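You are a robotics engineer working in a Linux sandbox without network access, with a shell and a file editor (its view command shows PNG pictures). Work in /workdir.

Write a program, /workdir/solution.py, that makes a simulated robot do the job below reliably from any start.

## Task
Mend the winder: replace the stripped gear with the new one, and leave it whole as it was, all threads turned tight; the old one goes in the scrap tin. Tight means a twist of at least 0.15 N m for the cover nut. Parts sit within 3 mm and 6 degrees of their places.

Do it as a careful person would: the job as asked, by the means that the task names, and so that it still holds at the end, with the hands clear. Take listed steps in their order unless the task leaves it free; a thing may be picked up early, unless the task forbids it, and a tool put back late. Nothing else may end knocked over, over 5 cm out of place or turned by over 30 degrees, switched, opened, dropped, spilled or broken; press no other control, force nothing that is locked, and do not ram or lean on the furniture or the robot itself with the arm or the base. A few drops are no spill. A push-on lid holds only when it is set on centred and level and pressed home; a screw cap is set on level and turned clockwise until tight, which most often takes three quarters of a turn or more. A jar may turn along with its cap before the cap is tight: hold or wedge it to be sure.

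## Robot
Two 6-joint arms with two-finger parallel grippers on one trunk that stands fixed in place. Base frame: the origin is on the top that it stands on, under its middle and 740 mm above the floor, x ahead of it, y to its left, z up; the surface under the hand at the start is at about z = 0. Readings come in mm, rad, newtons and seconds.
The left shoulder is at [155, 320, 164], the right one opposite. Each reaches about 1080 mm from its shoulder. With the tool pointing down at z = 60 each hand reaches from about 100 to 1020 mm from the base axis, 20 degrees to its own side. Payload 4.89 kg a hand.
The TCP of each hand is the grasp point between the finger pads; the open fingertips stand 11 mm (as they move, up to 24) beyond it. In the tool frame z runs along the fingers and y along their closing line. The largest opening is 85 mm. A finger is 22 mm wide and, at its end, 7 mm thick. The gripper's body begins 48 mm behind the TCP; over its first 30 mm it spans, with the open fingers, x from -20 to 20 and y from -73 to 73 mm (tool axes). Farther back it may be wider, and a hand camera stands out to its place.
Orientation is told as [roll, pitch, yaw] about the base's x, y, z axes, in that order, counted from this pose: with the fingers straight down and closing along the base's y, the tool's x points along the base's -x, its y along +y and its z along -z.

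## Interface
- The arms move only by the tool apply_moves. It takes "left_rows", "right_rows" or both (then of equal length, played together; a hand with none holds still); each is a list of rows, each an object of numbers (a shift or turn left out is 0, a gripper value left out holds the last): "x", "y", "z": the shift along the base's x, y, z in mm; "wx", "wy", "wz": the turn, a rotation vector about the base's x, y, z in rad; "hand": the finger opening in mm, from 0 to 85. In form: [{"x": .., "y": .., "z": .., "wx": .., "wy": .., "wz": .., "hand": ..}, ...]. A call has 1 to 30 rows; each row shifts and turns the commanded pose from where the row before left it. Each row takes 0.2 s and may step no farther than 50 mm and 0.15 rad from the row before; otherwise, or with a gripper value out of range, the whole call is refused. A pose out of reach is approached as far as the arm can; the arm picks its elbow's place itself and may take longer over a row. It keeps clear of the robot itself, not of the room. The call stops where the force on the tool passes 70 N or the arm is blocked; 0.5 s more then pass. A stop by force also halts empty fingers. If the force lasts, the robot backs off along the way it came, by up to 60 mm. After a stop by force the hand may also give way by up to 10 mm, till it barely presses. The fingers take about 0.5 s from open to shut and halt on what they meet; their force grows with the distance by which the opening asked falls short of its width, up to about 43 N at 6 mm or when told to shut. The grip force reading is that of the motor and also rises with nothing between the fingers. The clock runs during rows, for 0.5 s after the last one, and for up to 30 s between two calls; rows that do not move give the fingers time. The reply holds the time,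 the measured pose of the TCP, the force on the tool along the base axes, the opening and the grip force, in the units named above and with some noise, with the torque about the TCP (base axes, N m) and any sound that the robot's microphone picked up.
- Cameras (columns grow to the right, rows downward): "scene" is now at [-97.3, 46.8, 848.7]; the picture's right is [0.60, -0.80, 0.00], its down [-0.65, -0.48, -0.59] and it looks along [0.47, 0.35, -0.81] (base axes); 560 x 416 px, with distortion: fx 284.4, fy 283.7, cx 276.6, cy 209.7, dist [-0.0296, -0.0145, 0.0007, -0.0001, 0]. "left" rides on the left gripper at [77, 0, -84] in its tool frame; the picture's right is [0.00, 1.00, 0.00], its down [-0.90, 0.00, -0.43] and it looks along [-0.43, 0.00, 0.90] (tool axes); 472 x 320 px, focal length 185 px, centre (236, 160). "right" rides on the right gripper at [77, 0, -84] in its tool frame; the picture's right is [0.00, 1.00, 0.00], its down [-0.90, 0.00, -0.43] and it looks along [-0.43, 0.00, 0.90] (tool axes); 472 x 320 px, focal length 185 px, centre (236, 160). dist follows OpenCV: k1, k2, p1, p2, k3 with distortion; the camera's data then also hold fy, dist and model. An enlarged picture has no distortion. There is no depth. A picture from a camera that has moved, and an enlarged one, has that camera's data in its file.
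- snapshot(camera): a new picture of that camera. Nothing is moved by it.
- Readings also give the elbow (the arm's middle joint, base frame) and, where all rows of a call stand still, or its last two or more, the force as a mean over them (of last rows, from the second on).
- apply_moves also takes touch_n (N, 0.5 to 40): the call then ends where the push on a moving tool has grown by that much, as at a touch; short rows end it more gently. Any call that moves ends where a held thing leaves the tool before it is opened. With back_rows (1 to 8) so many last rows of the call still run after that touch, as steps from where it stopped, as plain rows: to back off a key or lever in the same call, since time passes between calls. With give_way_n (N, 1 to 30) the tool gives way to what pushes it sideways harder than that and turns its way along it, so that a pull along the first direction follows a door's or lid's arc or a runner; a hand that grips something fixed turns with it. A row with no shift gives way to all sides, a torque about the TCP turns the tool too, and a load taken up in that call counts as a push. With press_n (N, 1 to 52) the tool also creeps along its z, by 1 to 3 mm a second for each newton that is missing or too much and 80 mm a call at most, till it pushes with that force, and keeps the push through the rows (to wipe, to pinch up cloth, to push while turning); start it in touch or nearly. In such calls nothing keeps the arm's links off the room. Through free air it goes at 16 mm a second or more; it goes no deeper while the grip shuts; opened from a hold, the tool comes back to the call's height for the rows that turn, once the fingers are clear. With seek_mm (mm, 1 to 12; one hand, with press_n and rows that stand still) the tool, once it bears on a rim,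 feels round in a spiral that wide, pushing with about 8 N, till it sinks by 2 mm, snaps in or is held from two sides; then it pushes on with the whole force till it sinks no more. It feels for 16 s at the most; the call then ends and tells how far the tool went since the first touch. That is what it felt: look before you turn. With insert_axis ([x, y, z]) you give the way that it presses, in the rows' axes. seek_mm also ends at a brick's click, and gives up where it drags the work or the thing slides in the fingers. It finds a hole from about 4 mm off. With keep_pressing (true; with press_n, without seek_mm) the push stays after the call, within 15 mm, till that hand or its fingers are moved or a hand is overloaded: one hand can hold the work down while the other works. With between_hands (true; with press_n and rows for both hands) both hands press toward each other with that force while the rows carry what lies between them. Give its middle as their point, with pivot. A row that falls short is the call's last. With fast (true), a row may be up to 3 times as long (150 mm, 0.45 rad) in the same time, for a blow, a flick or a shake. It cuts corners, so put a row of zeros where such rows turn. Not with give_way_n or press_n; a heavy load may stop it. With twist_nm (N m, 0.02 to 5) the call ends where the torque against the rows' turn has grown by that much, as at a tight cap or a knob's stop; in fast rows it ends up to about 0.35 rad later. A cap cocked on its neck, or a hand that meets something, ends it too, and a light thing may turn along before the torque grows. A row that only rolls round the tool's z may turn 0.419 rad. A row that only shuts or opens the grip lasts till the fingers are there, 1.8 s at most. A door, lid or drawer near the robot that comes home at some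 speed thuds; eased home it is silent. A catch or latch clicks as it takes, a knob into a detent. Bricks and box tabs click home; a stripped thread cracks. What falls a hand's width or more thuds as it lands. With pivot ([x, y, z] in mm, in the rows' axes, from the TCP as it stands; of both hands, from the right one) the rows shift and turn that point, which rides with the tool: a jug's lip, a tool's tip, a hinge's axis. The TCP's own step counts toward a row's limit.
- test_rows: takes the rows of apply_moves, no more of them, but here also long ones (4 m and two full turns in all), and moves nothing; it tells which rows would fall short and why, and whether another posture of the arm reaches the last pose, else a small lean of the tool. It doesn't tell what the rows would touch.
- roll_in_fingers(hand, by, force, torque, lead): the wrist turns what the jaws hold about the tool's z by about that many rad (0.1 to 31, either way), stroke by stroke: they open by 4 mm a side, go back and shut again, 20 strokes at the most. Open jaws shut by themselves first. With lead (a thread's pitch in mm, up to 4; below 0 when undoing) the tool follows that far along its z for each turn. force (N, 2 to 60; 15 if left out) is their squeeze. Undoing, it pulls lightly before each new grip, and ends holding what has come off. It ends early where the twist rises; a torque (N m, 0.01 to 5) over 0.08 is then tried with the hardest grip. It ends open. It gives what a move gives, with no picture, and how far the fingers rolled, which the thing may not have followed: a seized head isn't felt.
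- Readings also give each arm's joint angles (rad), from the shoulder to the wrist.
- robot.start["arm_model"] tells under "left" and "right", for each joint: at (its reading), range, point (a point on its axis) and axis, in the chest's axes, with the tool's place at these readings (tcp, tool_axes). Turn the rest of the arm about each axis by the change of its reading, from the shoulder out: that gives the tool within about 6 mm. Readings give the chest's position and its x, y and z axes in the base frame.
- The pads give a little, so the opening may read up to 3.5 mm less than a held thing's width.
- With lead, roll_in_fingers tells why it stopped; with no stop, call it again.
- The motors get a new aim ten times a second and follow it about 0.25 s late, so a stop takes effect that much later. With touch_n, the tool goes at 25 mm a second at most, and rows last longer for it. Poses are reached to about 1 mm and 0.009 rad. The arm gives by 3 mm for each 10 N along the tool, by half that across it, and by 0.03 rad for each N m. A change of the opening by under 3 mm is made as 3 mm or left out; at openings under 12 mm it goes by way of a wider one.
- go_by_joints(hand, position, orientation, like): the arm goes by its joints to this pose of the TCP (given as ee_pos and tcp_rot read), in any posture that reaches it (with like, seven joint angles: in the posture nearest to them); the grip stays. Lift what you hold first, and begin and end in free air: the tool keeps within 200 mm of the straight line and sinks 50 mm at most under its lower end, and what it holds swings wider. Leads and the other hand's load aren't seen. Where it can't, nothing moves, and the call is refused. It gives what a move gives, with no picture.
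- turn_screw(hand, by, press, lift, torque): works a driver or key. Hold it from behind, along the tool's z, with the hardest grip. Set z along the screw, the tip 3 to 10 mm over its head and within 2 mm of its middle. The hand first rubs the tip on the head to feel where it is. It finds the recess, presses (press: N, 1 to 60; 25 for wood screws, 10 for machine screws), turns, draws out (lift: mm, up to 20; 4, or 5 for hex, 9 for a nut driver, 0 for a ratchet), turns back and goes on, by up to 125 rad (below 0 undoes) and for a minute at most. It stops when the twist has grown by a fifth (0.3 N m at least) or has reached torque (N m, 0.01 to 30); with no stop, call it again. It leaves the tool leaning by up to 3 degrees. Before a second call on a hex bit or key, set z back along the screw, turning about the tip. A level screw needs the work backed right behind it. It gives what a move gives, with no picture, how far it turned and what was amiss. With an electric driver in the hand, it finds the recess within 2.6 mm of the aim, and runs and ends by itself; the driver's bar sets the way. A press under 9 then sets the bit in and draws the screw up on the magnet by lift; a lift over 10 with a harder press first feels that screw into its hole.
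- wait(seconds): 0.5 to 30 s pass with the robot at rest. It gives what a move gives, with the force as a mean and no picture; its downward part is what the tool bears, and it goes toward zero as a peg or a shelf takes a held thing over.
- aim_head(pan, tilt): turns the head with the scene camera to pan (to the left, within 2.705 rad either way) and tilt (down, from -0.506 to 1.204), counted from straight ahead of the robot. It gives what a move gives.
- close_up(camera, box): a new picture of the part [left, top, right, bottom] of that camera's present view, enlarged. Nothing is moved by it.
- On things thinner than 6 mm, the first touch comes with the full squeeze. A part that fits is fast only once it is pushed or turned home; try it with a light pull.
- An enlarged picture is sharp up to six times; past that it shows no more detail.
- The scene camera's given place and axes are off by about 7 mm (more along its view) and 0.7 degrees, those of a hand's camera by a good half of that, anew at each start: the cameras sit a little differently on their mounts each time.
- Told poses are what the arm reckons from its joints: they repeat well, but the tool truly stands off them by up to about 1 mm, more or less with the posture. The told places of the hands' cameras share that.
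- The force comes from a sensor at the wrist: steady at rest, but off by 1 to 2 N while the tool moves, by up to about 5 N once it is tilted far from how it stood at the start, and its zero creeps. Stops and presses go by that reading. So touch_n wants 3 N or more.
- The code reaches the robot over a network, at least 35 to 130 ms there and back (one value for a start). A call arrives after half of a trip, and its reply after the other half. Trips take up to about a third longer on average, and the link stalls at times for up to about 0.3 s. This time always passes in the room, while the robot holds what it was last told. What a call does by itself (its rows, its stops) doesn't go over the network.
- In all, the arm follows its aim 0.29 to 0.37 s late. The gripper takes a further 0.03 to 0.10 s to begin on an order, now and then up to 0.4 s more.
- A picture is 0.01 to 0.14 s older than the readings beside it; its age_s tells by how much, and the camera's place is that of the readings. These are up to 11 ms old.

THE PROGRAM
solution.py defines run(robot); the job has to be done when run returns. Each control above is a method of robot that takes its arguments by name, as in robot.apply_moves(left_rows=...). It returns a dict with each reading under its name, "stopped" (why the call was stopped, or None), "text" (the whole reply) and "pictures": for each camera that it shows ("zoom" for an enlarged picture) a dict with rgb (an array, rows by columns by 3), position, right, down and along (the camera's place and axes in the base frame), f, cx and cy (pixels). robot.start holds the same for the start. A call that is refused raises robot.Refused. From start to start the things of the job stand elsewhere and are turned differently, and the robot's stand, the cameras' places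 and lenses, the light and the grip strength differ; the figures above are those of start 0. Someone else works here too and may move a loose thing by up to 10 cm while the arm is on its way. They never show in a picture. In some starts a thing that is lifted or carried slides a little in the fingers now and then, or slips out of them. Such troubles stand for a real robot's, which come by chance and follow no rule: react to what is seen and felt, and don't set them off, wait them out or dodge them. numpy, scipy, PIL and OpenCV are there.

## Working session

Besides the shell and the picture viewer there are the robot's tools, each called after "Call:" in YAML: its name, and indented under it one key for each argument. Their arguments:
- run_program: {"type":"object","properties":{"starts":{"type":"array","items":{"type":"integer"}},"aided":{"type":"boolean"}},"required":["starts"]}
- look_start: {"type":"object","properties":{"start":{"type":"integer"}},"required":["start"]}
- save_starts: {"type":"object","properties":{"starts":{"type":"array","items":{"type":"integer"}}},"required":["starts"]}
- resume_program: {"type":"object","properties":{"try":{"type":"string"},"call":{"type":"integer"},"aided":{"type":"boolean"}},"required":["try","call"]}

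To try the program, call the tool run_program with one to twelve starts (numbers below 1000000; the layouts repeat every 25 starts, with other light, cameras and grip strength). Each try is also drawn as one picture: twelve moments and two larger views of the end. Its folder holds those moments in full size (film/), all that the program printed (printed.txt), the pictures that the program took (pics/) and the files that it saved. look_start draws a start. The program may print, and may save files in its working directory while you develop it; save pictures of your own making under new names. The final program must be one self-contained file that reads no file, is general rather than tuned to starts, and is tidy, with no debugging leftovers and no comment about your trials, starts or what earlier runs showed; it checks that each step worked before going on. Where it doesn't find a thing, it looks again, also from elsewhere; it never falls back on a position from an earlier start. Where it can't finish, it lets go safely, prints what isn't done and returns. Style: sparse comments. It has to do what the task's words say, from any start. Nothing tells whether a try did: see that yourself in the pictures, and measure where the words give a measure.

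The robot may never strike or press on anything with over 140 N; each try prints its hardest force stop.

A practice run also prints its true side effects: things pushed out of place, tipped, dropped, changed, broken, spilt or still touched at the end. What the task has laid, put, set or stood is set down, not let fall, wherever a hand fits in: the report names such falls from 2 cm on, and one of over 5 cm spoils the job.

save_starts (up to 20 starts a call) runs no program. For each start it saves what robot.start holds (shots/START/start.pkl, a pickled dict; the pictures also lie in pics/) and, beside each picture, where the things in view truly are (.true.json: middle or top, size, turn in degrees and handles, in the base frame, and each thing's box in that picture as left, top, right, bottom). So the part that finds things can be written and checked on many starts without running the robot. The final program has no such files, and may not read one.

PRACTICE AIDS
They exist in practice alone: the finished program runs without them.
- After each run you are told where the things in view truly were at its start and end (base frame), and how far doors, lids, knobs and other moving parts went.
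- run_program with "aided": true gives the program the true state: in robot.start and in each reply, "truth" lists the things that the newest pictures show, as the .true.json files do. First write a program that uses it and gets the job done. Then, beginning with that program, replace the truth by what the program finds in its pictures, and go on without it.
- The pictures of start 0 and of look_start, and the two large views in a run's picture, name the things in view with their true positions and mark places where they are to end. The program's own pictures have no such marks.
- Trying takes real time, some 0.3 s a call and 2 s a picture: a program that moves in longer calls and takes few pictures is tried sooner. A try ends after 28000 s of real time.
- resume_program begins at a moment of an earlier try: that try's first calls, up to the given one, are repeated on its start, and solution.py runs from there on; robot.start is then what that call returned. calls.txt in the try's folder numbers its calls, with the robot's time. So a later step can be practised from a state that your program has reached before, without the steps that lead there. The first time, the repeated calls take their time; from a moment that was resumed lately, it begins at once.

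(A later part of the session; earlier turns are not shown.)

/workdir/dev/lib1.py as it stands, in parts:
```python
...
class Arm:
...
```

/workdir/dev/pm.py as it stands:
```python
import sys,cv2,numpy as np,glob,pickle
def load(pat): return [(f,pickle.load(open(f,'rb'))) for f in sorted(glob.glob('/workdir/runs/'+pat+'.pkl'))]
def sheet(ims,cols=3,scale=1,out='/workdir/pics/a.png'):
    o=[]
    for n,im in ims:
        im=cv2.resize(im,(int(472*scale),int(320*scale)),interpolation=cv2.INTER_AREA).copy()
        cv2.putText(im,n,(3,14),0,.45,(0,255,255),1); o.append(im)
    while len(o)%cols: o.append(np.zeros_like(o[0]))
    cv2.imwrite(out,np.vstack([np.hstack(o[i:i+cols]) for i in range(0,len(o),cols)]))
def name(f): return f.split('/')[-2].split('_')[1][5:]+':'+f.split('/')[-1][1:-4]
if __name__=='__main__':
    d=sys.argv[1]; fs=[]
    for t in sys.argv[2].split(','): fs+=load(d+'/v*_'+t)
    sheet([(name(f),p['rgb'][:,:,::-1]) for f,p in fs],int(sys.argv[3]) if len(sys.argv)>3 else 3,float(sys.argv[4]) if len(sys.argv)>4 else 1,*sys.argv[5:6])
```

```bash
cd /workdir
cat > dev/e7.py <<'EOF'
import re
def run(robot):
    L=Arm(robot,'left'); R=Arm(robot,'right')
    def test(A,p,yaw,lean=0,az=0,zt=220):
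        d=np.array(p)-A.c; w=lean*np.array([-math.sin(az),math.cos(az),0])
        return robot.test_rows(**{A.side+'_rows':[dict(z=zt-A.c[2],wz=yaw-A.yaw),dict(wx=w[0],wy=w[1]),dict(x=d[0],y=d[1]),dict(z=p[2]-zt)]})['text']
    def ok(*a,**k):
        t=test(*a,**k)
        if 'every row' in t: return '.'
        rows=re.search(r'row ([\d, ]+)\(',t).group(1)
        return ('B' if 'body' in t else 'J') if '4' in rows else 'b'
    for p in [(228,450,40),(250,402,40),(82,195,36),(142,258,36)]:
        print(p,test(L,p,0 if p[1]<300 else 1.5))
    for p in [(82,195,36),(142,258,36),(206,250,76)]:
        for y in (-1.5,0,1.5): print('R',p,y,test(R,p,y))
    yaws=[-2.4,-1.6,-.8,0,.8,1.6,2.4]
    for p in [(228,450,40),(250,402,40),(82,195,36),(142,258,36)]:
        az=math.atan2(p[1]-420,p[0]-60)
        for da in (0,.8):
            print(p,da,[''.join(ok(L,p,y,l,az+da) for y in yaws) for l in (.15,.3,.45)])
    for r in (200,215,230,245): print(r,''.join(ok(L,(60+r,420,40),y) for y in yaws),''.join(ok(L,(60+r*.5,420-r*.866,36),y) for y in yaws))
EOF
cat dev/lib1.py dev/e7.py > solution.py
```

```text
(no output)
```

Call:
run_program:
  starts: [24]

```text
start 24: the program ran to its end; ended at 11 s after 237 calls; force stops 0; side effects: none; picture: runs/012_start24/film.png
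truly, at the start (base frame, mm): crank wheel middle [310.0, 120.0, 46.0], turned -90.0 degrees; spindle pinion middle [310.0, 240.0, 43.0], turned -90.0 degrees; gear middle [82.0, 195.0, 11.0], turned -124.0 degrees; gear cover middle [310.0, 218.0, 55.0], turned -90.0 degrees; cover nut middle [256.0, 200.0, 58.0], turned -90.0 degrees; cover nut middle [364.0, 200.0, 58.0], turned -90.0 degrees; winding core middle [310.0, 240.0, 91.0], turned -90.0 degrees; stripped gear middle [310.0, 200.0, 31.0], turned -90.0 degrees; scrap tin top [326.0, 523.0, 4.0], turned -89.0 degrees; scrap tin middle [326.0, 523.0, 12.0], turned -89.0 degrees; ball winder middle [310.0, 185.0, 55.0], turned -90.0 degrees; practice yarn middle [690.0, 550.0, 44.0], turned -76.0 degrees; leaflet middle [635.0, 214.0, 133.0], turned -89.0 degrees; spares box middle [690.0, 740.0, 60.0], turned -86.0 degrees
truly, at the end (base frame, mm): crank wheel middle [310.0, 120.0, 46.0], turned -90.0 degrees; spindle pinion middle [310.0, 240.0, 43.0], turned -90.0 degrees; gear middle [82.0, 195.0, 11.0], turned -124.0 degrees; gear cover middle [310.0, 218.0, 55.0], turned -90.0 degrees; cover nut middle [256.0, 200.0, 58.0], turned -90.0 degrees; cover nut middle [364.0, 200.0, 58.0], turned -90.0 degrees; winding core middle [310.0, 240.0, 91.0], turned -90.0 degrees; stripped gear middle [310.0, 200.0, 31.0], turned -90.0 degrees; scrap tin top [326.0, 523.0, 4.0], turned -89.0 degrees; scrap tin middle [326.0, 523.0, 12.0], turned -89.0 degrees; ball winder middle [310.0, 185.0, 55.0], turned -90.0 degrees; practice yarn middle [690.0, 550.0, 44.0], turned -76.0 degrees; leaflet middle [635.0, 214.0, 133.0], turned -89.0 degrees; spares box middle [690.0, 740.0, 60.0], turned -86.0 degrees
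turned by [0.0, 0.262, 0.0] rad about the base axes)
(142, 258, 36) left hand would fall short: row 4 (row 4: the arm would meet the robot's body; short by 121.0 mm and 0.0 rad; no clear posture reaches the last pose from here; it does with the tool turned by [0.262, 0.0, 0.0] rad about the base axes)
R (82, 195, 36) -1.5 right hand would fall short: row 3, 4 (row 3: the arm would meet the other arm; short by 108.0 mm and 0.0 rad; no clear posture reaches the last pose from here; it does with the tool turned by [0.262, 0.017, 0.0] rad about the base axes)
R (82, 195, 36) 0 right hand would fall short: row 3, 4 (row 3: the arm would meet the other arm; short by 108.0 mm and 0.0 rad; another posture of the arm reaches the last pose)
R (82, 195, 36) 1.5 right hand would fall short: row 3, 4 (row 3: the arm would meet the other arm; short by 108.0 mm and 0.0 rad; another posture of the arm reaches the last pose)
R (142, 258, 36) -1.5 right hand would fall short: row 3, 4 (row 3: the arm would meet the other arm; short by 86.0 mm and 0.0 rad; no clear posture reaches the last pose from here)
R (142, 258, 36) 0 right hand would fall short: row 3, 4 (row 3: the arm would meet the other arm; short by 99.0 mm and 0.0 rad; no clear posture reaches the last pose from here)
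R (142, 258, 36) 1.5 right hand would fall short: row 3, 4 (row 3: the arm would meet the other arm; short by 84.0 mm and 0.0 rad; no clear posture reaches the last pose from here)
R (206, 250, 76) -1.5 right hand would fall short: row 3, 4 (row 3: the arm would meet the other arm; short by 39.0 mm and 0.0 rad; no clear posture reaches the last pose from here)
R (206, 250, 76) 0 right hand would fall short: row 3, 4 (row 3: the arm would meet the other arm; short by 40.0 mm and 0.0 rad; no clear posture reaches the last pose from here)
R (206, 250, 76) 1.5 right hand would fall short: row 3, 4 (row 3: the arm would meet the other arm; short by 44.0 mm and 0.0 rad; no clear posture reaches the last pose from here)
(228, 450, 40) 0 ['JBBBBBB', 'J.B.B.B', 'b......']
(228, 450, 40) 0.8 ['JBBBBBB', 'JBBBBBB', 'JBBBBBB']
(250, 402, 40) 0 ['JBB.B.B', 'b......', 'b......']
(250, 402, 40) 0.8 ['JBBBBBB', 'J.B.B.B', 'J.B...B']
(82, 195, 36) 0 ['b.....J', 'b.....J', 'b.....J']
(82, 195, 36) 0.8 ['bB....J', 'b.....J', 'b.....J']
(142, 258, 36) 0 ['JBBBBBB', 'b......', 'b......']
(142, 258, 36) 0.8 ['JBBBBBB', 'JBBBBB.', 'JB.BBB.']
200 JBBBBBB JBBBBBB
215 JBBBBBB JBBBBBB
230 JBBBBBB JBBBBBB
245 b...... b......
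```

```bash
cd /workdir; head -13 runs/012*/printed.txt | cut -c1-300
```

```text
(228, 450, 40) left hand would fall short: row 3, 4 (row 3: the arm would meet the robot's body; short by 30.0 mm and 0.0 rad; no clear posture reaches the last pose from here; it does with the tool turned by [0.017, 0.262, 0.0] rad about the base axes)
(250, 402, 40) left hand would fall short: row 3, 4 (row 3: the arm would meet the robot's body; short by 3.0 mm and 0.0 rad; no clear posture reaches the last pose from here; it does with the tool turned by [-0.175, 0.192, 0.0] rad about the base axes)
(82, 195, 36) left hand would fall short: row 4 (row 4: the arm would meet the robot's body; short by 17.0 mm and 0.0 rad; no clear posture reaches the last pose from here; it does with the tool turned by [0.0, 0.262, 0.0] rad about the base axes)
(142, 258, 36) left hand would fall short: row 4 (row 4: the arm would meet the robot's body; short by 121.0 mm and 0.0 rad; no clear posture reaches the last pose from here; it does with the tool turned by [0.262, 0.0, 0.0] rad about the base axes)
R (82, 195, 36) -1.5 right hand would fall short: row 3, 4 (row 3: the arm would meet the other arm; short by 108.0 mm and 0.0 rad; no clear posture reaches the last pose from here; it does with the tool turned by [0.262, 0.017, 0.0] rad about the base axes)
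R (82, 195, 36) 0 right hand would fall short: row 3, 4 (row 3: the arm would meet the other arm; short by 108.0 mm and 0.0 rad; another posture of the arm reaches the last pose)
R (82, 195, 36) 1.5 right hand would fall short: row 3, 4 (row 3: the arm would meet the other arm; short by 108.0 mm and 0.0 rad; another posture of the arm reaches the last pose)
R (142, 258, 36) -1.5 right hand would fall short: row 3, 4 (row 3: the arm would meet the other arm; short by 86.0 mm and 0.0 rad; no clear posture reaches the last pose from here)
R (142, 258, 36) 0 right hand would fall short: row 3, 4 (row 3: the arm would meet the other arm; short by 99.0 mm and 0.0 rad; no clear posture reaches the last pose from here)
R (142, 258, 36) 1.5 right hand would fall short: row 3, 4 (row 3: the arm would meet the other arm; short by 84.0 mm and 0.0 rad; no clear posture reaches the last pose from here)
R (206, 250, 76) -1.5 right hand would fall short: row 3, 4 (row 3: the arm would meet the other arm; short by 39.0 mm and 0.0 rad; no clear posture reaches the last pose from here)
R (206, 250, 76) 0 right hand would fall short: row 3, 4 (row 3: the arm would meet the other arm; short by 40.0 mm and 0.0 rad; no clear posture reaches the last pose from here)
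R (206, 250, 76) 1.5 right hand would fall short: row 3, 4 (row 3: the arm would meet the other arm; short by 44.0 mm and 0.0 rad; no clear posture reaches the last pose from here)
```

```bash
cd /workdir
python3 dev/pm.py 010_start1 cal0,cal0z,cal2z,nutz,coreheld,coverset,cover,pin,nutsetz 3 1; python3 dev/pm.py 010_start4 cal0z,cal2z,cal1,nutz,coreheldz,nutheld,pinz,oldheld,newz,coreset 3 1 pics/b.png
```

```text
(no output)
```

View /workdir/pics/a.png

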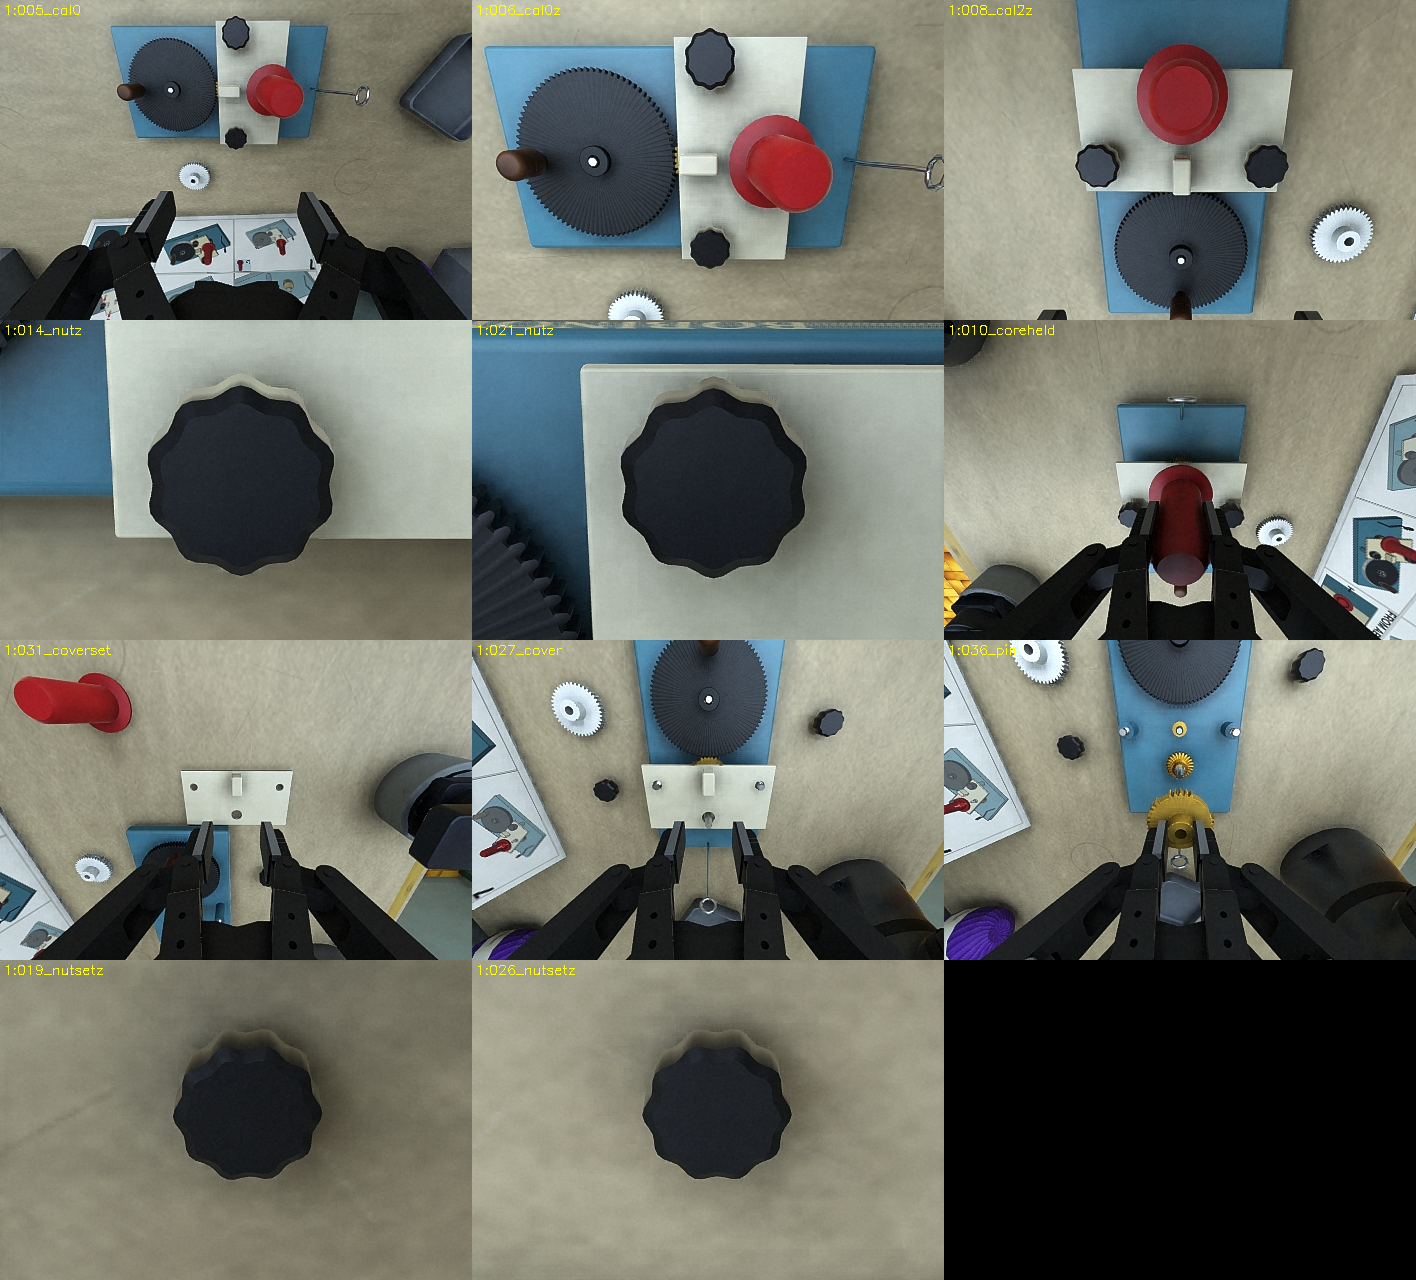

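View /workdir/pics/b.png

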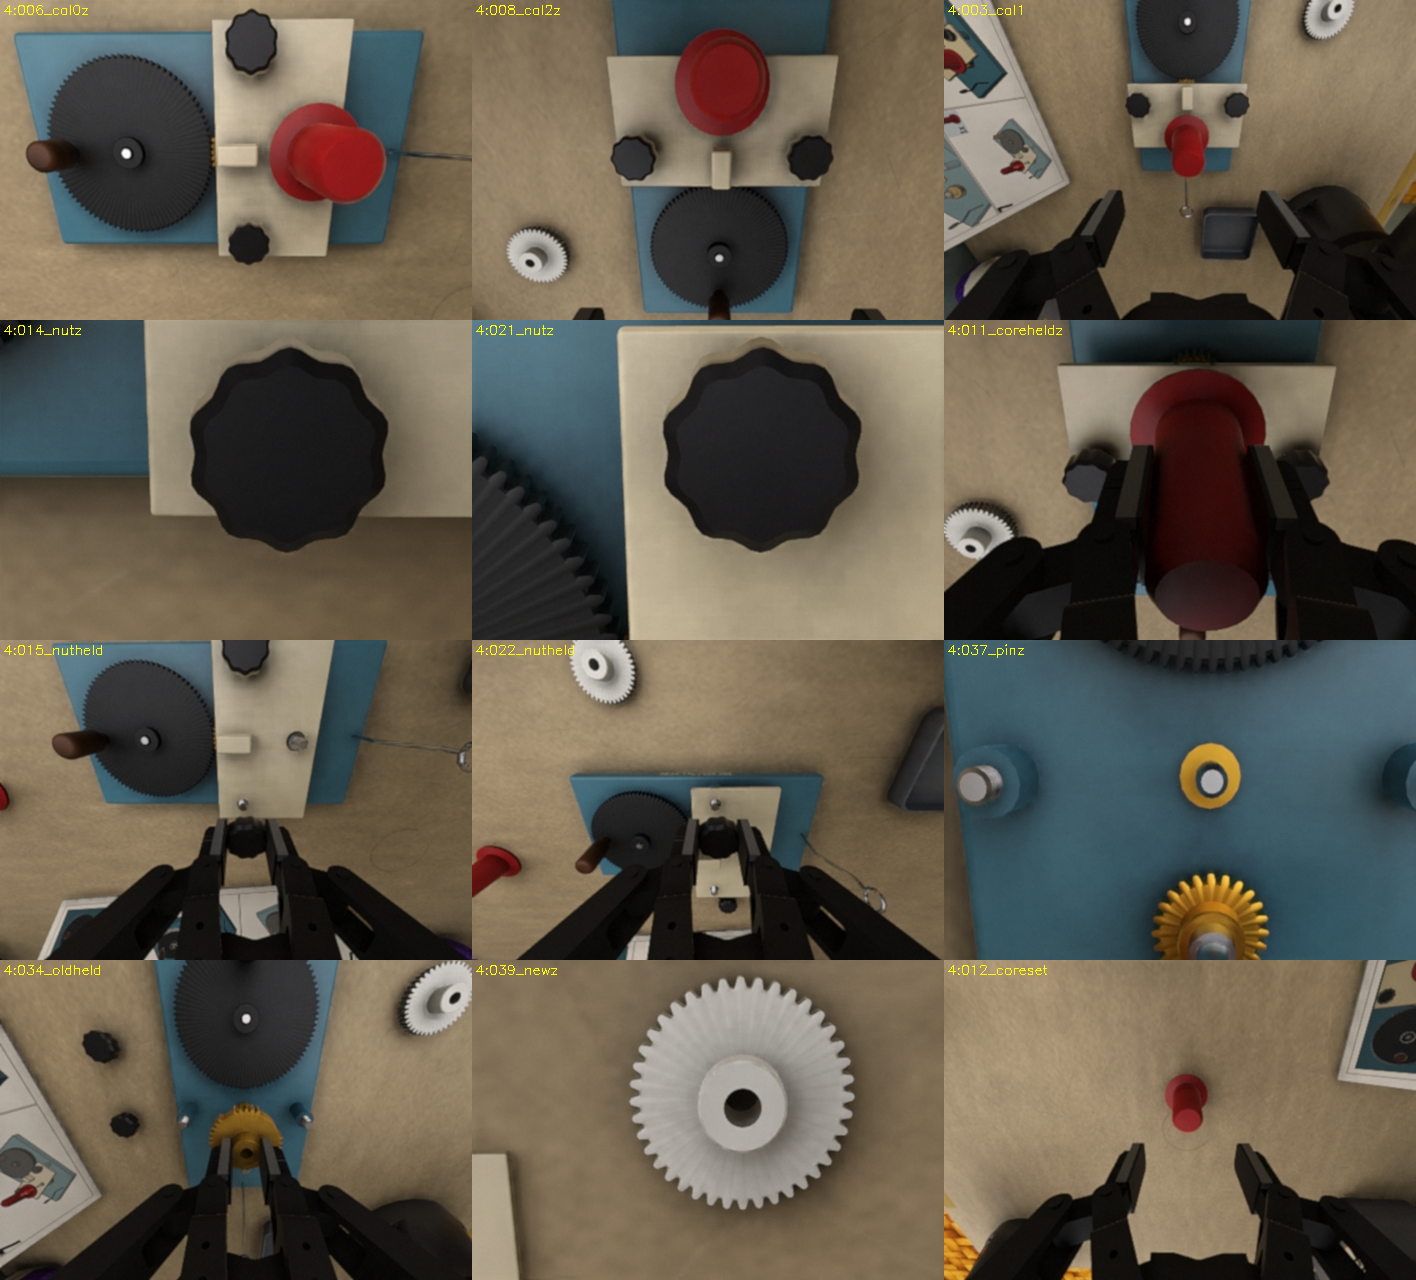

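```bash
cd /workdir; cat > dev/vcore.py <<'EOF'
import math
import cv2
import numpy as np
from scipy.spatial.transform import Rotation

UP = np.array([0.0, 0.0, 1.0])
TEAL, RED, AMBER = (-1, 0.3, 0.7), (1, -1, 0), (1, 0, -1)
LIGHT, DARK = (0.3, 0.35, 0.35), (-0.33, -0.33, -0.33)
HALF = [0.5]

def turn(vector):
    return Rotation.from_rotvec(vector).as_matrix()

def spin(yaw):
    c, s = math.cos(yaw), math.sin(yaw)
    return np.array([[c, -s, 0], [s, c, 0], [0, 0, 1.0]])

class View:
    def __init__(self, picture, mount=np.zeros(6)):
        self.rgb = picture["rgb"].astype(np.float32)
        self.told_axes = np.column_stack([picture[k] for k in ("right", "down", "along")])
        self.told_place = np.array(picture["position"], float)
        self.f = np.array([picture["f"], picture.get("fy", picture["f"])])
        self.centre = np.array([picture["cx"], picture["cy"]]) - HALF[0]
        self.soft = cv2.GaussianBlur(self.rgb, (0, 0), 0.8)
        self.remount(mount)
    def remount(self, mount):
        self.axes = self.told_axes @ turn(mount[:3] / 200)
        self.place = self.told_place + self.told_axes @ mount[3:]
    def project(self, points):
        q = (points - self.place) @ self.axes
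        return q[..., :2] / np.maximum(q[..., 2:], 1.0) * self.f + self.centre
    def hit(self, pixels, z):
        q = (np.asarray(pixels, float) - self.centre) / self.f
        ray = np.concatenate([q, np.ones_like(q[..., :1])], -1) @ self.axes.T
        return self.place + ray * (z - self.place[2]) / np.minimum(ray[..., 2:], -1e-3)
    def sample(self, pixels):
        p = pixels.astype(np.float32)
        return cv2.remap(self.soft, p[..., 0], p[..., 1], cv2.INTER_LINEAR, borderMode=cv2.BORDER_REPLICATE)
    def inside(self, pixels, margin=2):
        h, w = self.rgb.shape[:2]
        return (pixels[..., 0] > margin) & (pixels[..., 0] < w - 1 - margin) & (pixels[..., 1] > margin) & (pixels[..., 1] < h - 1 - margin)

def edges(points, normals, tint, drop):
    """Rows of: point, outward normal, colour weights, height of the side wall below the point."""
    n = len(points)
    return np.column_stack([points, normals, np.tile(tint, (n, 1)), np.full(n, drop)])

def ring(radius, z, tint, at=(0, 0), drop=0.0, n=60, lobes=0, depth=0.0, hole=False):
    a = np.arange(n) * 2 * np.pi / n
    r = radius + depth * np.cos(lobes * a)
    b = a + np.arctan(depth * lobes * np.sin(lobes * a) / r)
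    points = np.column_stack([at[0] + r * np.cos(a), at[1] + r * np.sin(a), np.full(n, z)])
    normals = np.column_stack([np.cos(b), np.sin(b), np.zeros(n)])
    return edges(points, -normals if hole else normals, tint, drop)

def box(x0, x1, y0, y1, z, tint, drop=0.0, pitch=4.0, margin=4.0):
    sides = []
    for a, b, normal in (((x0, y0), (x1, y0), (0, -1)), ((x0, y1), (x1, y1), (0, 1)),
                         ((x0, y0), (x0, y1), (-1, 0)), ((x1, y0), (x1, y1), (1, 0))):
        a, b = np.array([*a, z], float), np.array([*b, z], float)
        length = np.linalg.norm(b - a)
        t = np.linspace(margin, length - margin, max(3, round(length / pitch)))[:, None] / length
        sides.append(edges(a + t * (b - a), np.tile([*normal, 0], (len(t), 1)), tint, drop))
    return np.vstack(sides)

def outline(model, view, p, R):
    """Model points on the visible outline (object frame) and which of them are usable."""
    eye = (view.place - p) @ R
    facing = np.sum((eye - model[:, :3]) * model[:, 3:6], 1) > 0
    drop = model[:, 9]
    points = model[:, :3] - np.outer(np.where(facing, np.maximum(drop, 0), 0), UP)
    return points, ~(facing & (drop < 0)), facing

def match(view, model, p, R, reach):
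    points, usable, facing = outline(model, view, p, R)
    world = points @ R.T + p
    normals = model[:, 3:6] @ R.T
    uv = view.project(world)
    along = view.project(world + np.cross(R[:, 2], normals) * 0.2) - uv
    across = np.column_stack([along[:, 1], -along[:, 0]])
    across /= np.linalg.norm(across, axis=1, keepdims=True) + 1e-9
    out = np.sum((view.project(world + normals * 0.2) - uv) * across, 1)
    across *= np.sign(out)[:, None]
    scale = view.f[0] / np.maximum((world - view.place) @ view.axes[:, 2], 1)
    span = np.maximum(reach * scale, 2.0)
    step = np.maximum(span / 12, 0.5)
    k = np.arange(-14, 15)
    offsets = step[:, None] * k
    line = uv[:, None] + offsets[..., None] * across[:, None]
    side = np.column_stack([-across[:, 1], across[:, 0]])[:, None]
    colour = (view.sample(line) + view.sample(line + side) + view.sample(line - side)) / 3
    profile = np.einsum("nkc,nc->nk", colour, model[:, 6:9])
    fall = profile[:, :-2] - profile[:, 2:]
    offsets = offsets[:, 1:-1]
    allowed = np.abs(offsets[:, 1:-1]) <= span[:, None]
    peak = (fall[:, 1:-1] >= fall[:, :-2]) & (fall[:, 1:-1] >= fall[:, 2:]) & allowed
    best = np.argmax(np.where(peak, fall[:, 1:-1] * (1 - 0.4 * (offsets[:, 1:-1] / span[:, None]) ** 2), -1), 1) + 1
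    i = np.arange(len(uv))
    a, b, c = fall[i, best - 1], fall[i, best], fall[i, best + 1]
    shift = offsets[i, best] + step * np.clip(0.5 * (a - c) / np.minimum(a - 2 * b + c, -1e-6), -1, 1)
    strength = np.where(peak[i, best - 1], b / np.minimum(2 * step, 2.5), 0)
    usable &= view.inside(uv, 3)
    return points, uv + shift[:, None] * across, across / scale[:, None], usable, usable & (strength > 2.0), np.minimum(strength / 8, 1), facing
EOF
cat > dev/dims.py <<'EOF'
import sys; sys.path.insert(0,'/workdir/dev')
from vcore import *; from pm import *
from scipy.optimize import least_squares
np.set_printoptions(precision=2,suppress=True,linewidth=200)
D0=dict(bx=70,by0=-150,by1=90,bz=18,bd=16,cx=68,cy0=-21,cy1=56,fr=28,fz=55,tr=15,tz=129,nr=12.9,nd=.6,nz=66.5,pr=2.6,pz=38,wr=54)
def model(D):
    return np.vstack([box(-D['bx'],D['bx'],D['by0'],D['by1'],D['bz'],TEAL,D['bd']),box(-D['cx'],D['cx'],D['cy0'],D['cy1'],48,LIGHT,-1,3),
      ring(D['fr'],D['fz'],RED,(0,40),-1),ring(D['nr'],D['nz'],DARK,(54,0),-1,80,10,D['nd']),ring(D['nr'],D['nz'],DARK,(-54,0),-1,80,10,D['nd']),ring(D['pr'],D['pz'],LIGHT,(0,-80),0,16)])
def draw(v,m,p,R,reach=1):
    pts,tg,nn,us,ok,w,_=match(v,m,p,R,reach); uv=v.project(pts@R.T+p)
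    im=cv2.resize(v.rgb[:,:,::-1].astype(np.uint8),None,fx=2,fy=2,interpolation=cv2.INTER_CUBIC)
    for u,o,s in zip(uv,ok,us):
        if s: cv2.circle(im,(int((u[0]*2+.5)*16),int((u[1]*2+.5)*16)),16,(0,255,0) if o else (0,0,255),-1,cv2.LINE_AA,4)
    return im
if __name__=='__main__':
  HALF[0]=float(sys.argv[1])
  S={0:(310,250),1:(310,200),2:(260,250),4:(310,200)}
  V={s:[View(p) for f,p in load(f'010_start{s}/v00[1-8]*')] for s in S}
  keys=[k for k in D0 if k not in('tr','tz','wr')]
  x=np.r_[np.concatenate([np.r_[np.zeros(6),S[s],0,0] for s in S]),[D0[k] for k in keys]]; x0=x.copy()
  def un(x,i): 
    a=x[10*i:10*i+10]; return a[:6],np.array([a[6],a[7],a[9]]),spin(a[8]/100)
  for it,reach in enumerate([10,6,4,2.5,1.5,1.2,1.2]):
    m=model(dict(D0,**dict(zip(keys,x[40:])))); M=[]
    for i,s in enumerate(S):
        mo,p,R=un(x,i)
        for v in V[s]:
            v.remount(mo); M.append((i,v,match(v,m,p,R,reach)))
    def res(x,raw=False):
        m=model(dict(D0,**dict(zip(keys,x[40:])))); o=[]
        for i,v,(pts,tg,nn,us,ok,w,fc) in M:
            mo,p,R=un(x,i); v.remount(mo)
            P=m[:,:3]-np.outer(np.where(fc,np.maximum(m[:,9],0),0),UP)
            o.append((np.sum((v.project(P@R.T+p)-tg)*nn,1)*(1 if raw else w*min(1,v.f[0]/ (v.place[2])))) [ok])
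        if raw: return o
        sig=np.r_[np.tile([2,2,2,5,5,5,5,5,1,.01],4),np.full(len(keys),3 if it>1 else .05)]
        return np.r_[np.concatenate(o),(x-x0)/sig*.3]
    x=least_squares(res,x,loss='cauchy',f_scale=reach/5,max_nfev=6).x
  print(x[:40].reshape(4,10)); print({k:round(v,2) for k,v in zip(keys,x[40:])})
  print(np.array([np.median(np.abs(r)) for r in res(x,True)]).reshape(4,-1))
  mo,p,R=un(x,1); m=model(dict(D0,**dict(zip(keys,x[40:]))))
  for v in V[1]: v.remount(mo)
  sheet([('',draw(V[1][i],m,p,R)) for i in (0,3,5,7)],2,1.6)
EOF
time python3 dev/dims.py 0;  python3 dev/dims.py 0.5
```

```text
Traceback (most recent call last):
  File "/workdir/dev/dims.py", line 38, in <module>
    x=least_squares(res,x,loss='cauchy',f_scale=reach/5,max_nfev=6).x
      ~~~~~~~~~~~~~^^^^^^^^^^^^^^^^^^^^^^^^^^^^^^^^^^^^^^^^^^^^^^^^
  File "/workdir/dev/dims.py", line 33, in res
    P=m[:,:3]-np.outer(np.where(fc,np.maximum(m[:,9],0),0),UP)
                       ~~~~~~~~^^^^^^^^^^^^^^^^^^^^^^^^^^^
ValueError: operands could not be broadcast together with shapes (568,) (566,) () 

real	0m1.451s
user	0m1.326s
sys	0m0.294s
Traceback (most recent call last):
  File "/workdir/dev/dims.py", line 38, in <module>
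    x=least_squares(res,x,loss='cauchy',f_scale=reach/5,max_nfev=6).x
      ~~~~~~~~~~~~~^^^^^^^^^^^^^^^^^^^^^^^^^^^^^^^^^^^^^^^^^^^^^^^^
  File "/workdir/dev/dims.py", line 33, in res
    P=m[:,:3]-np.outer(np.where(fc,np.maximum(m[:,9],0),0),UP)
                       ~~~~~~~~^^^^^^^^^^^^^^^^^^^^^^^^^^^
ValueError: operands could not be broadcast together with shapes (568,) (560,) () 
```

View /workdir/pics/a.png

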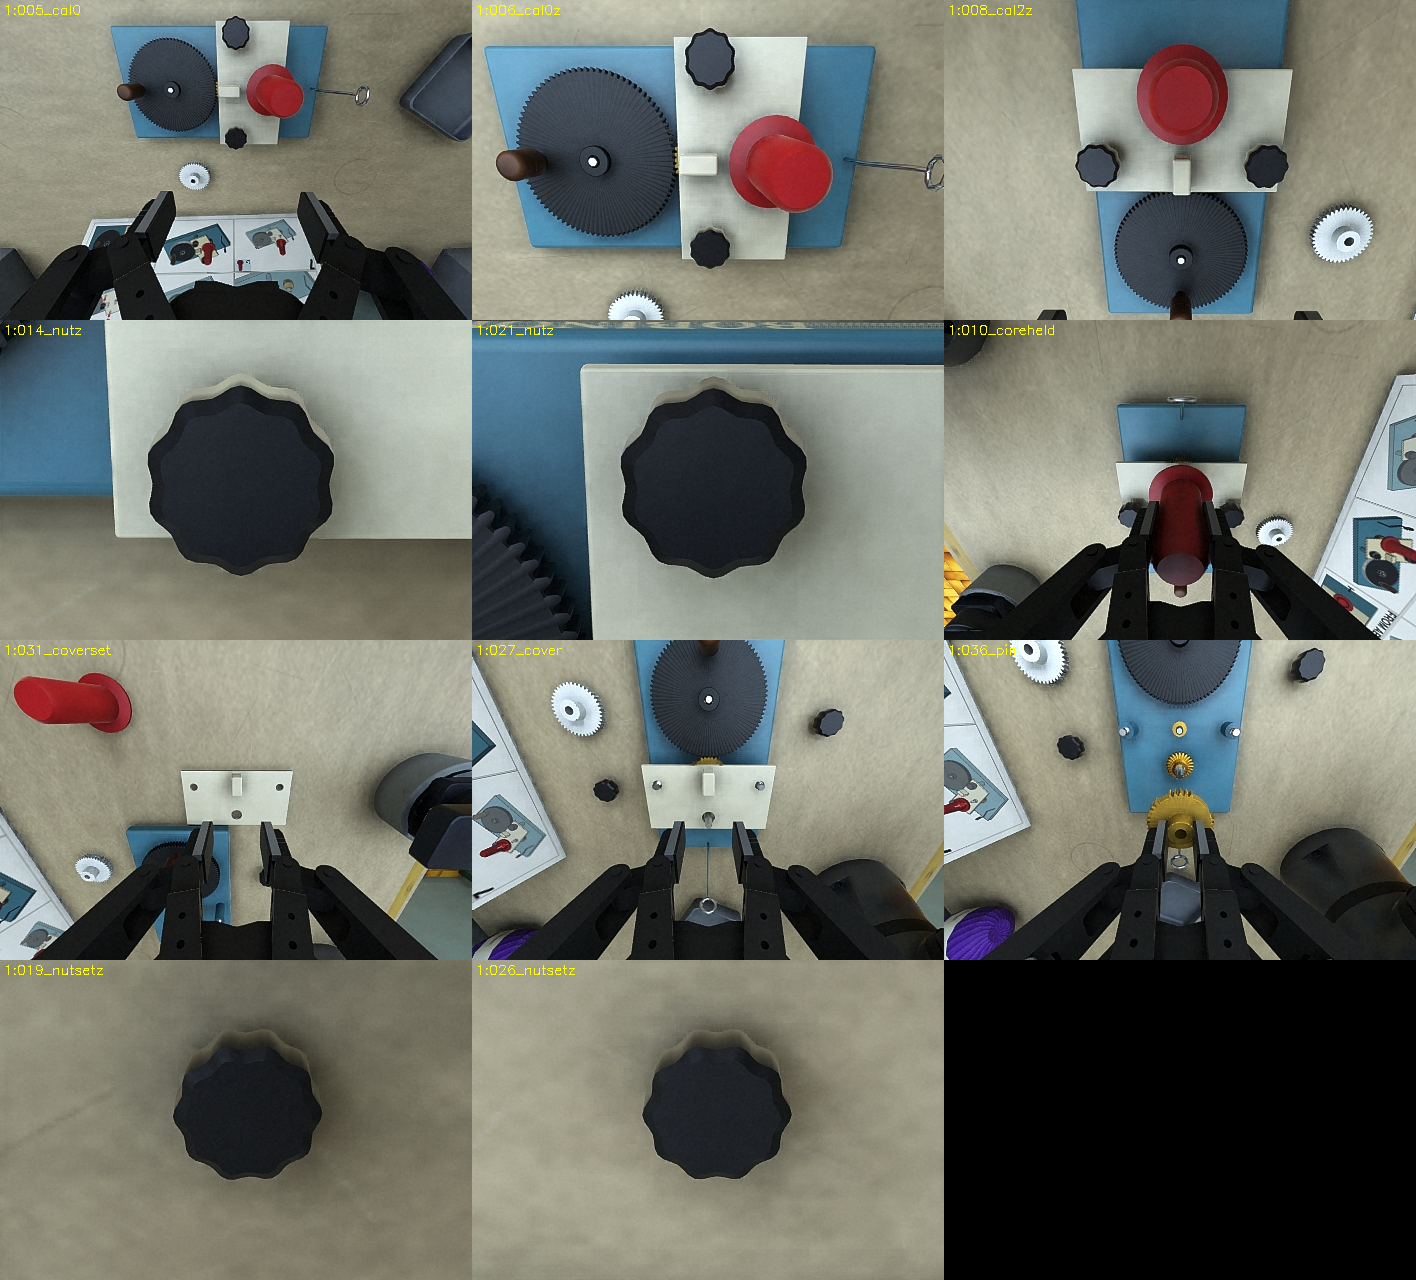

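```bash
cd /workdir; sed -i 's/drop=0.0, pitch=4.0, margin=4.0/drop=0.0, n=30, margin=4.0/; s/max(3, round(length \/ pitch))/n/' dev/vcore.py; sed -i "s/LIGHT,-1,3)/LIGHT,-1,30)/; s/TEAL,D\['bd'\])/TEAL,D['bd'],45)/" dev/dims.py; time python3 dev/dims.py 0 2>&1 | tail -12;  python3 dev/dims.py 0.5 2>&1 | tail -12
```

```text
[[   -5.39    -5.87     9.09    13.85  1379.65 -2909.22   321.1    246.41    -5.37  3214.88]
 [   -2.91    -1.59     2.92     0.77   274.32  -593.05   310.24   199.9     -2.15   646.06]
 [   -1.44     1.79    -0.7     -2.18    14.08   -36.9    260.29   249.85     1.32    37.19]
 [   -3.04    -5.69     2.96     0.35   720.28 -1514.22   309.03   192.9     -2.    1676.7 ]]
{'bx': np.float64(69.18), 'by0': np.float64(-149.57), 'by1': np.float64(89.28), 'bz': np.float64(17.3), 'bd': np.float64(17.26), 'cx': np.float64(67.99), 'cy0': np.float64(-21.24), 'cy1': np.float64(55.85), 'fr': np.float64(27.71), 'fz': np.float64(57.19), 'nr': np.float64(13.32), 'nd': np.float64(0.42), 'nz': np.float64(66.44), 'pr': np.float64(2.75), 'pz': np.float64(41.66)}
[[3.14 1.19 1.59 0.62 0.81 0.76 0.5  0.78]
 [0.93 1.06 0.36 0.4  0.6  0.44 0.6  0.42]
 [0.3  0.59 0.32 0.08 0.18 0.16 0.33 0.11]
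 [1.79 1.72 0.35 0.91 0.55 0.28 0.56 0.27]]
[[ -0.52  -0.7   -0.11   3.54   0.05  -3.73 310.15 249.86  -0.08  -1.6 ]
 [ -0.69  -0.44  -1.06  -0.39  -2.25  -5.31 310.2  199.97  -0.13  -2.09]
 [ -0.79   0.99   1.03  -2.27  -2.6   -0.94 260.31 249.74   0.4   -0.74]
 [ -0.95  -2.64  -0.85  -5.06   1.01   2.39 310.33 199.48   0.25   0.05]]
{'bx': np.float64(69.35), 'by0': np.float64(-149.76), 'by1': np.float64(89.9), 'bz': np.float64(14.89), 'bd': np.float64(15.93), 'cx': np.float64(67.55), 'cy0': np.float64(-21.0), 'cy1': np.float64(55.6), 'fr': np.float64(27.69), 'fz': np.float64(55.55), 'nr': np.float64(13.28), 'nd': np.float64(0.42), 'nz': np.float64(64.78), 'pr': np.float64(2.83), 'pz': np.float64(39.34)}
[[0.49 0.39 0.23 0.11 0.19 0.09 0.14 0.1 ]
 [0.32 0.44 0.15 0.11 0.16 0.19 0.15 0.16]
 [0.27 0.4  0.13 0.12 0.13 0.1  0.17 0.11]
 [0.93 0.58 0.51 0.48 0.37 0.32 0.15 0.1 ]]
real	0m7.438s
user	0m10.825s
sys	0m0.303s
```

```bash
cd /workdir; ls; ls dev runs; wc -l dev/*.py
```

```text
all_truth.txt
dev
pics
runs
shots
solution.py
start0
dev:
dims.py
e1.py
e2.py
e3.py
e4.py
e5.py
e6.py
e7.py
lib0.py
lib1.py
mont.py
pm.py
vcore.py

runs:
002_start1
004_start5
005_start5
006_start5
007_start5
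008_start5
009_start0
009_start2
009_start5
010_start0
010_start1
010_start2
010_start4
011_start5
012_start24
   43 dev/dims.py
   13 dev/e1.py
   22 dev/e2.py
    9 dev/e3.py
   42 dev/e4.py
   55 dev/e5.py
   35 dev/e6.py
   21 dev/e7.py
   44 dev/lib0.py
   65 dev/lib1.py
   18 dev/mont.py
   14 dev/pm.py
  104 dev/vcore.py
  485 total
```

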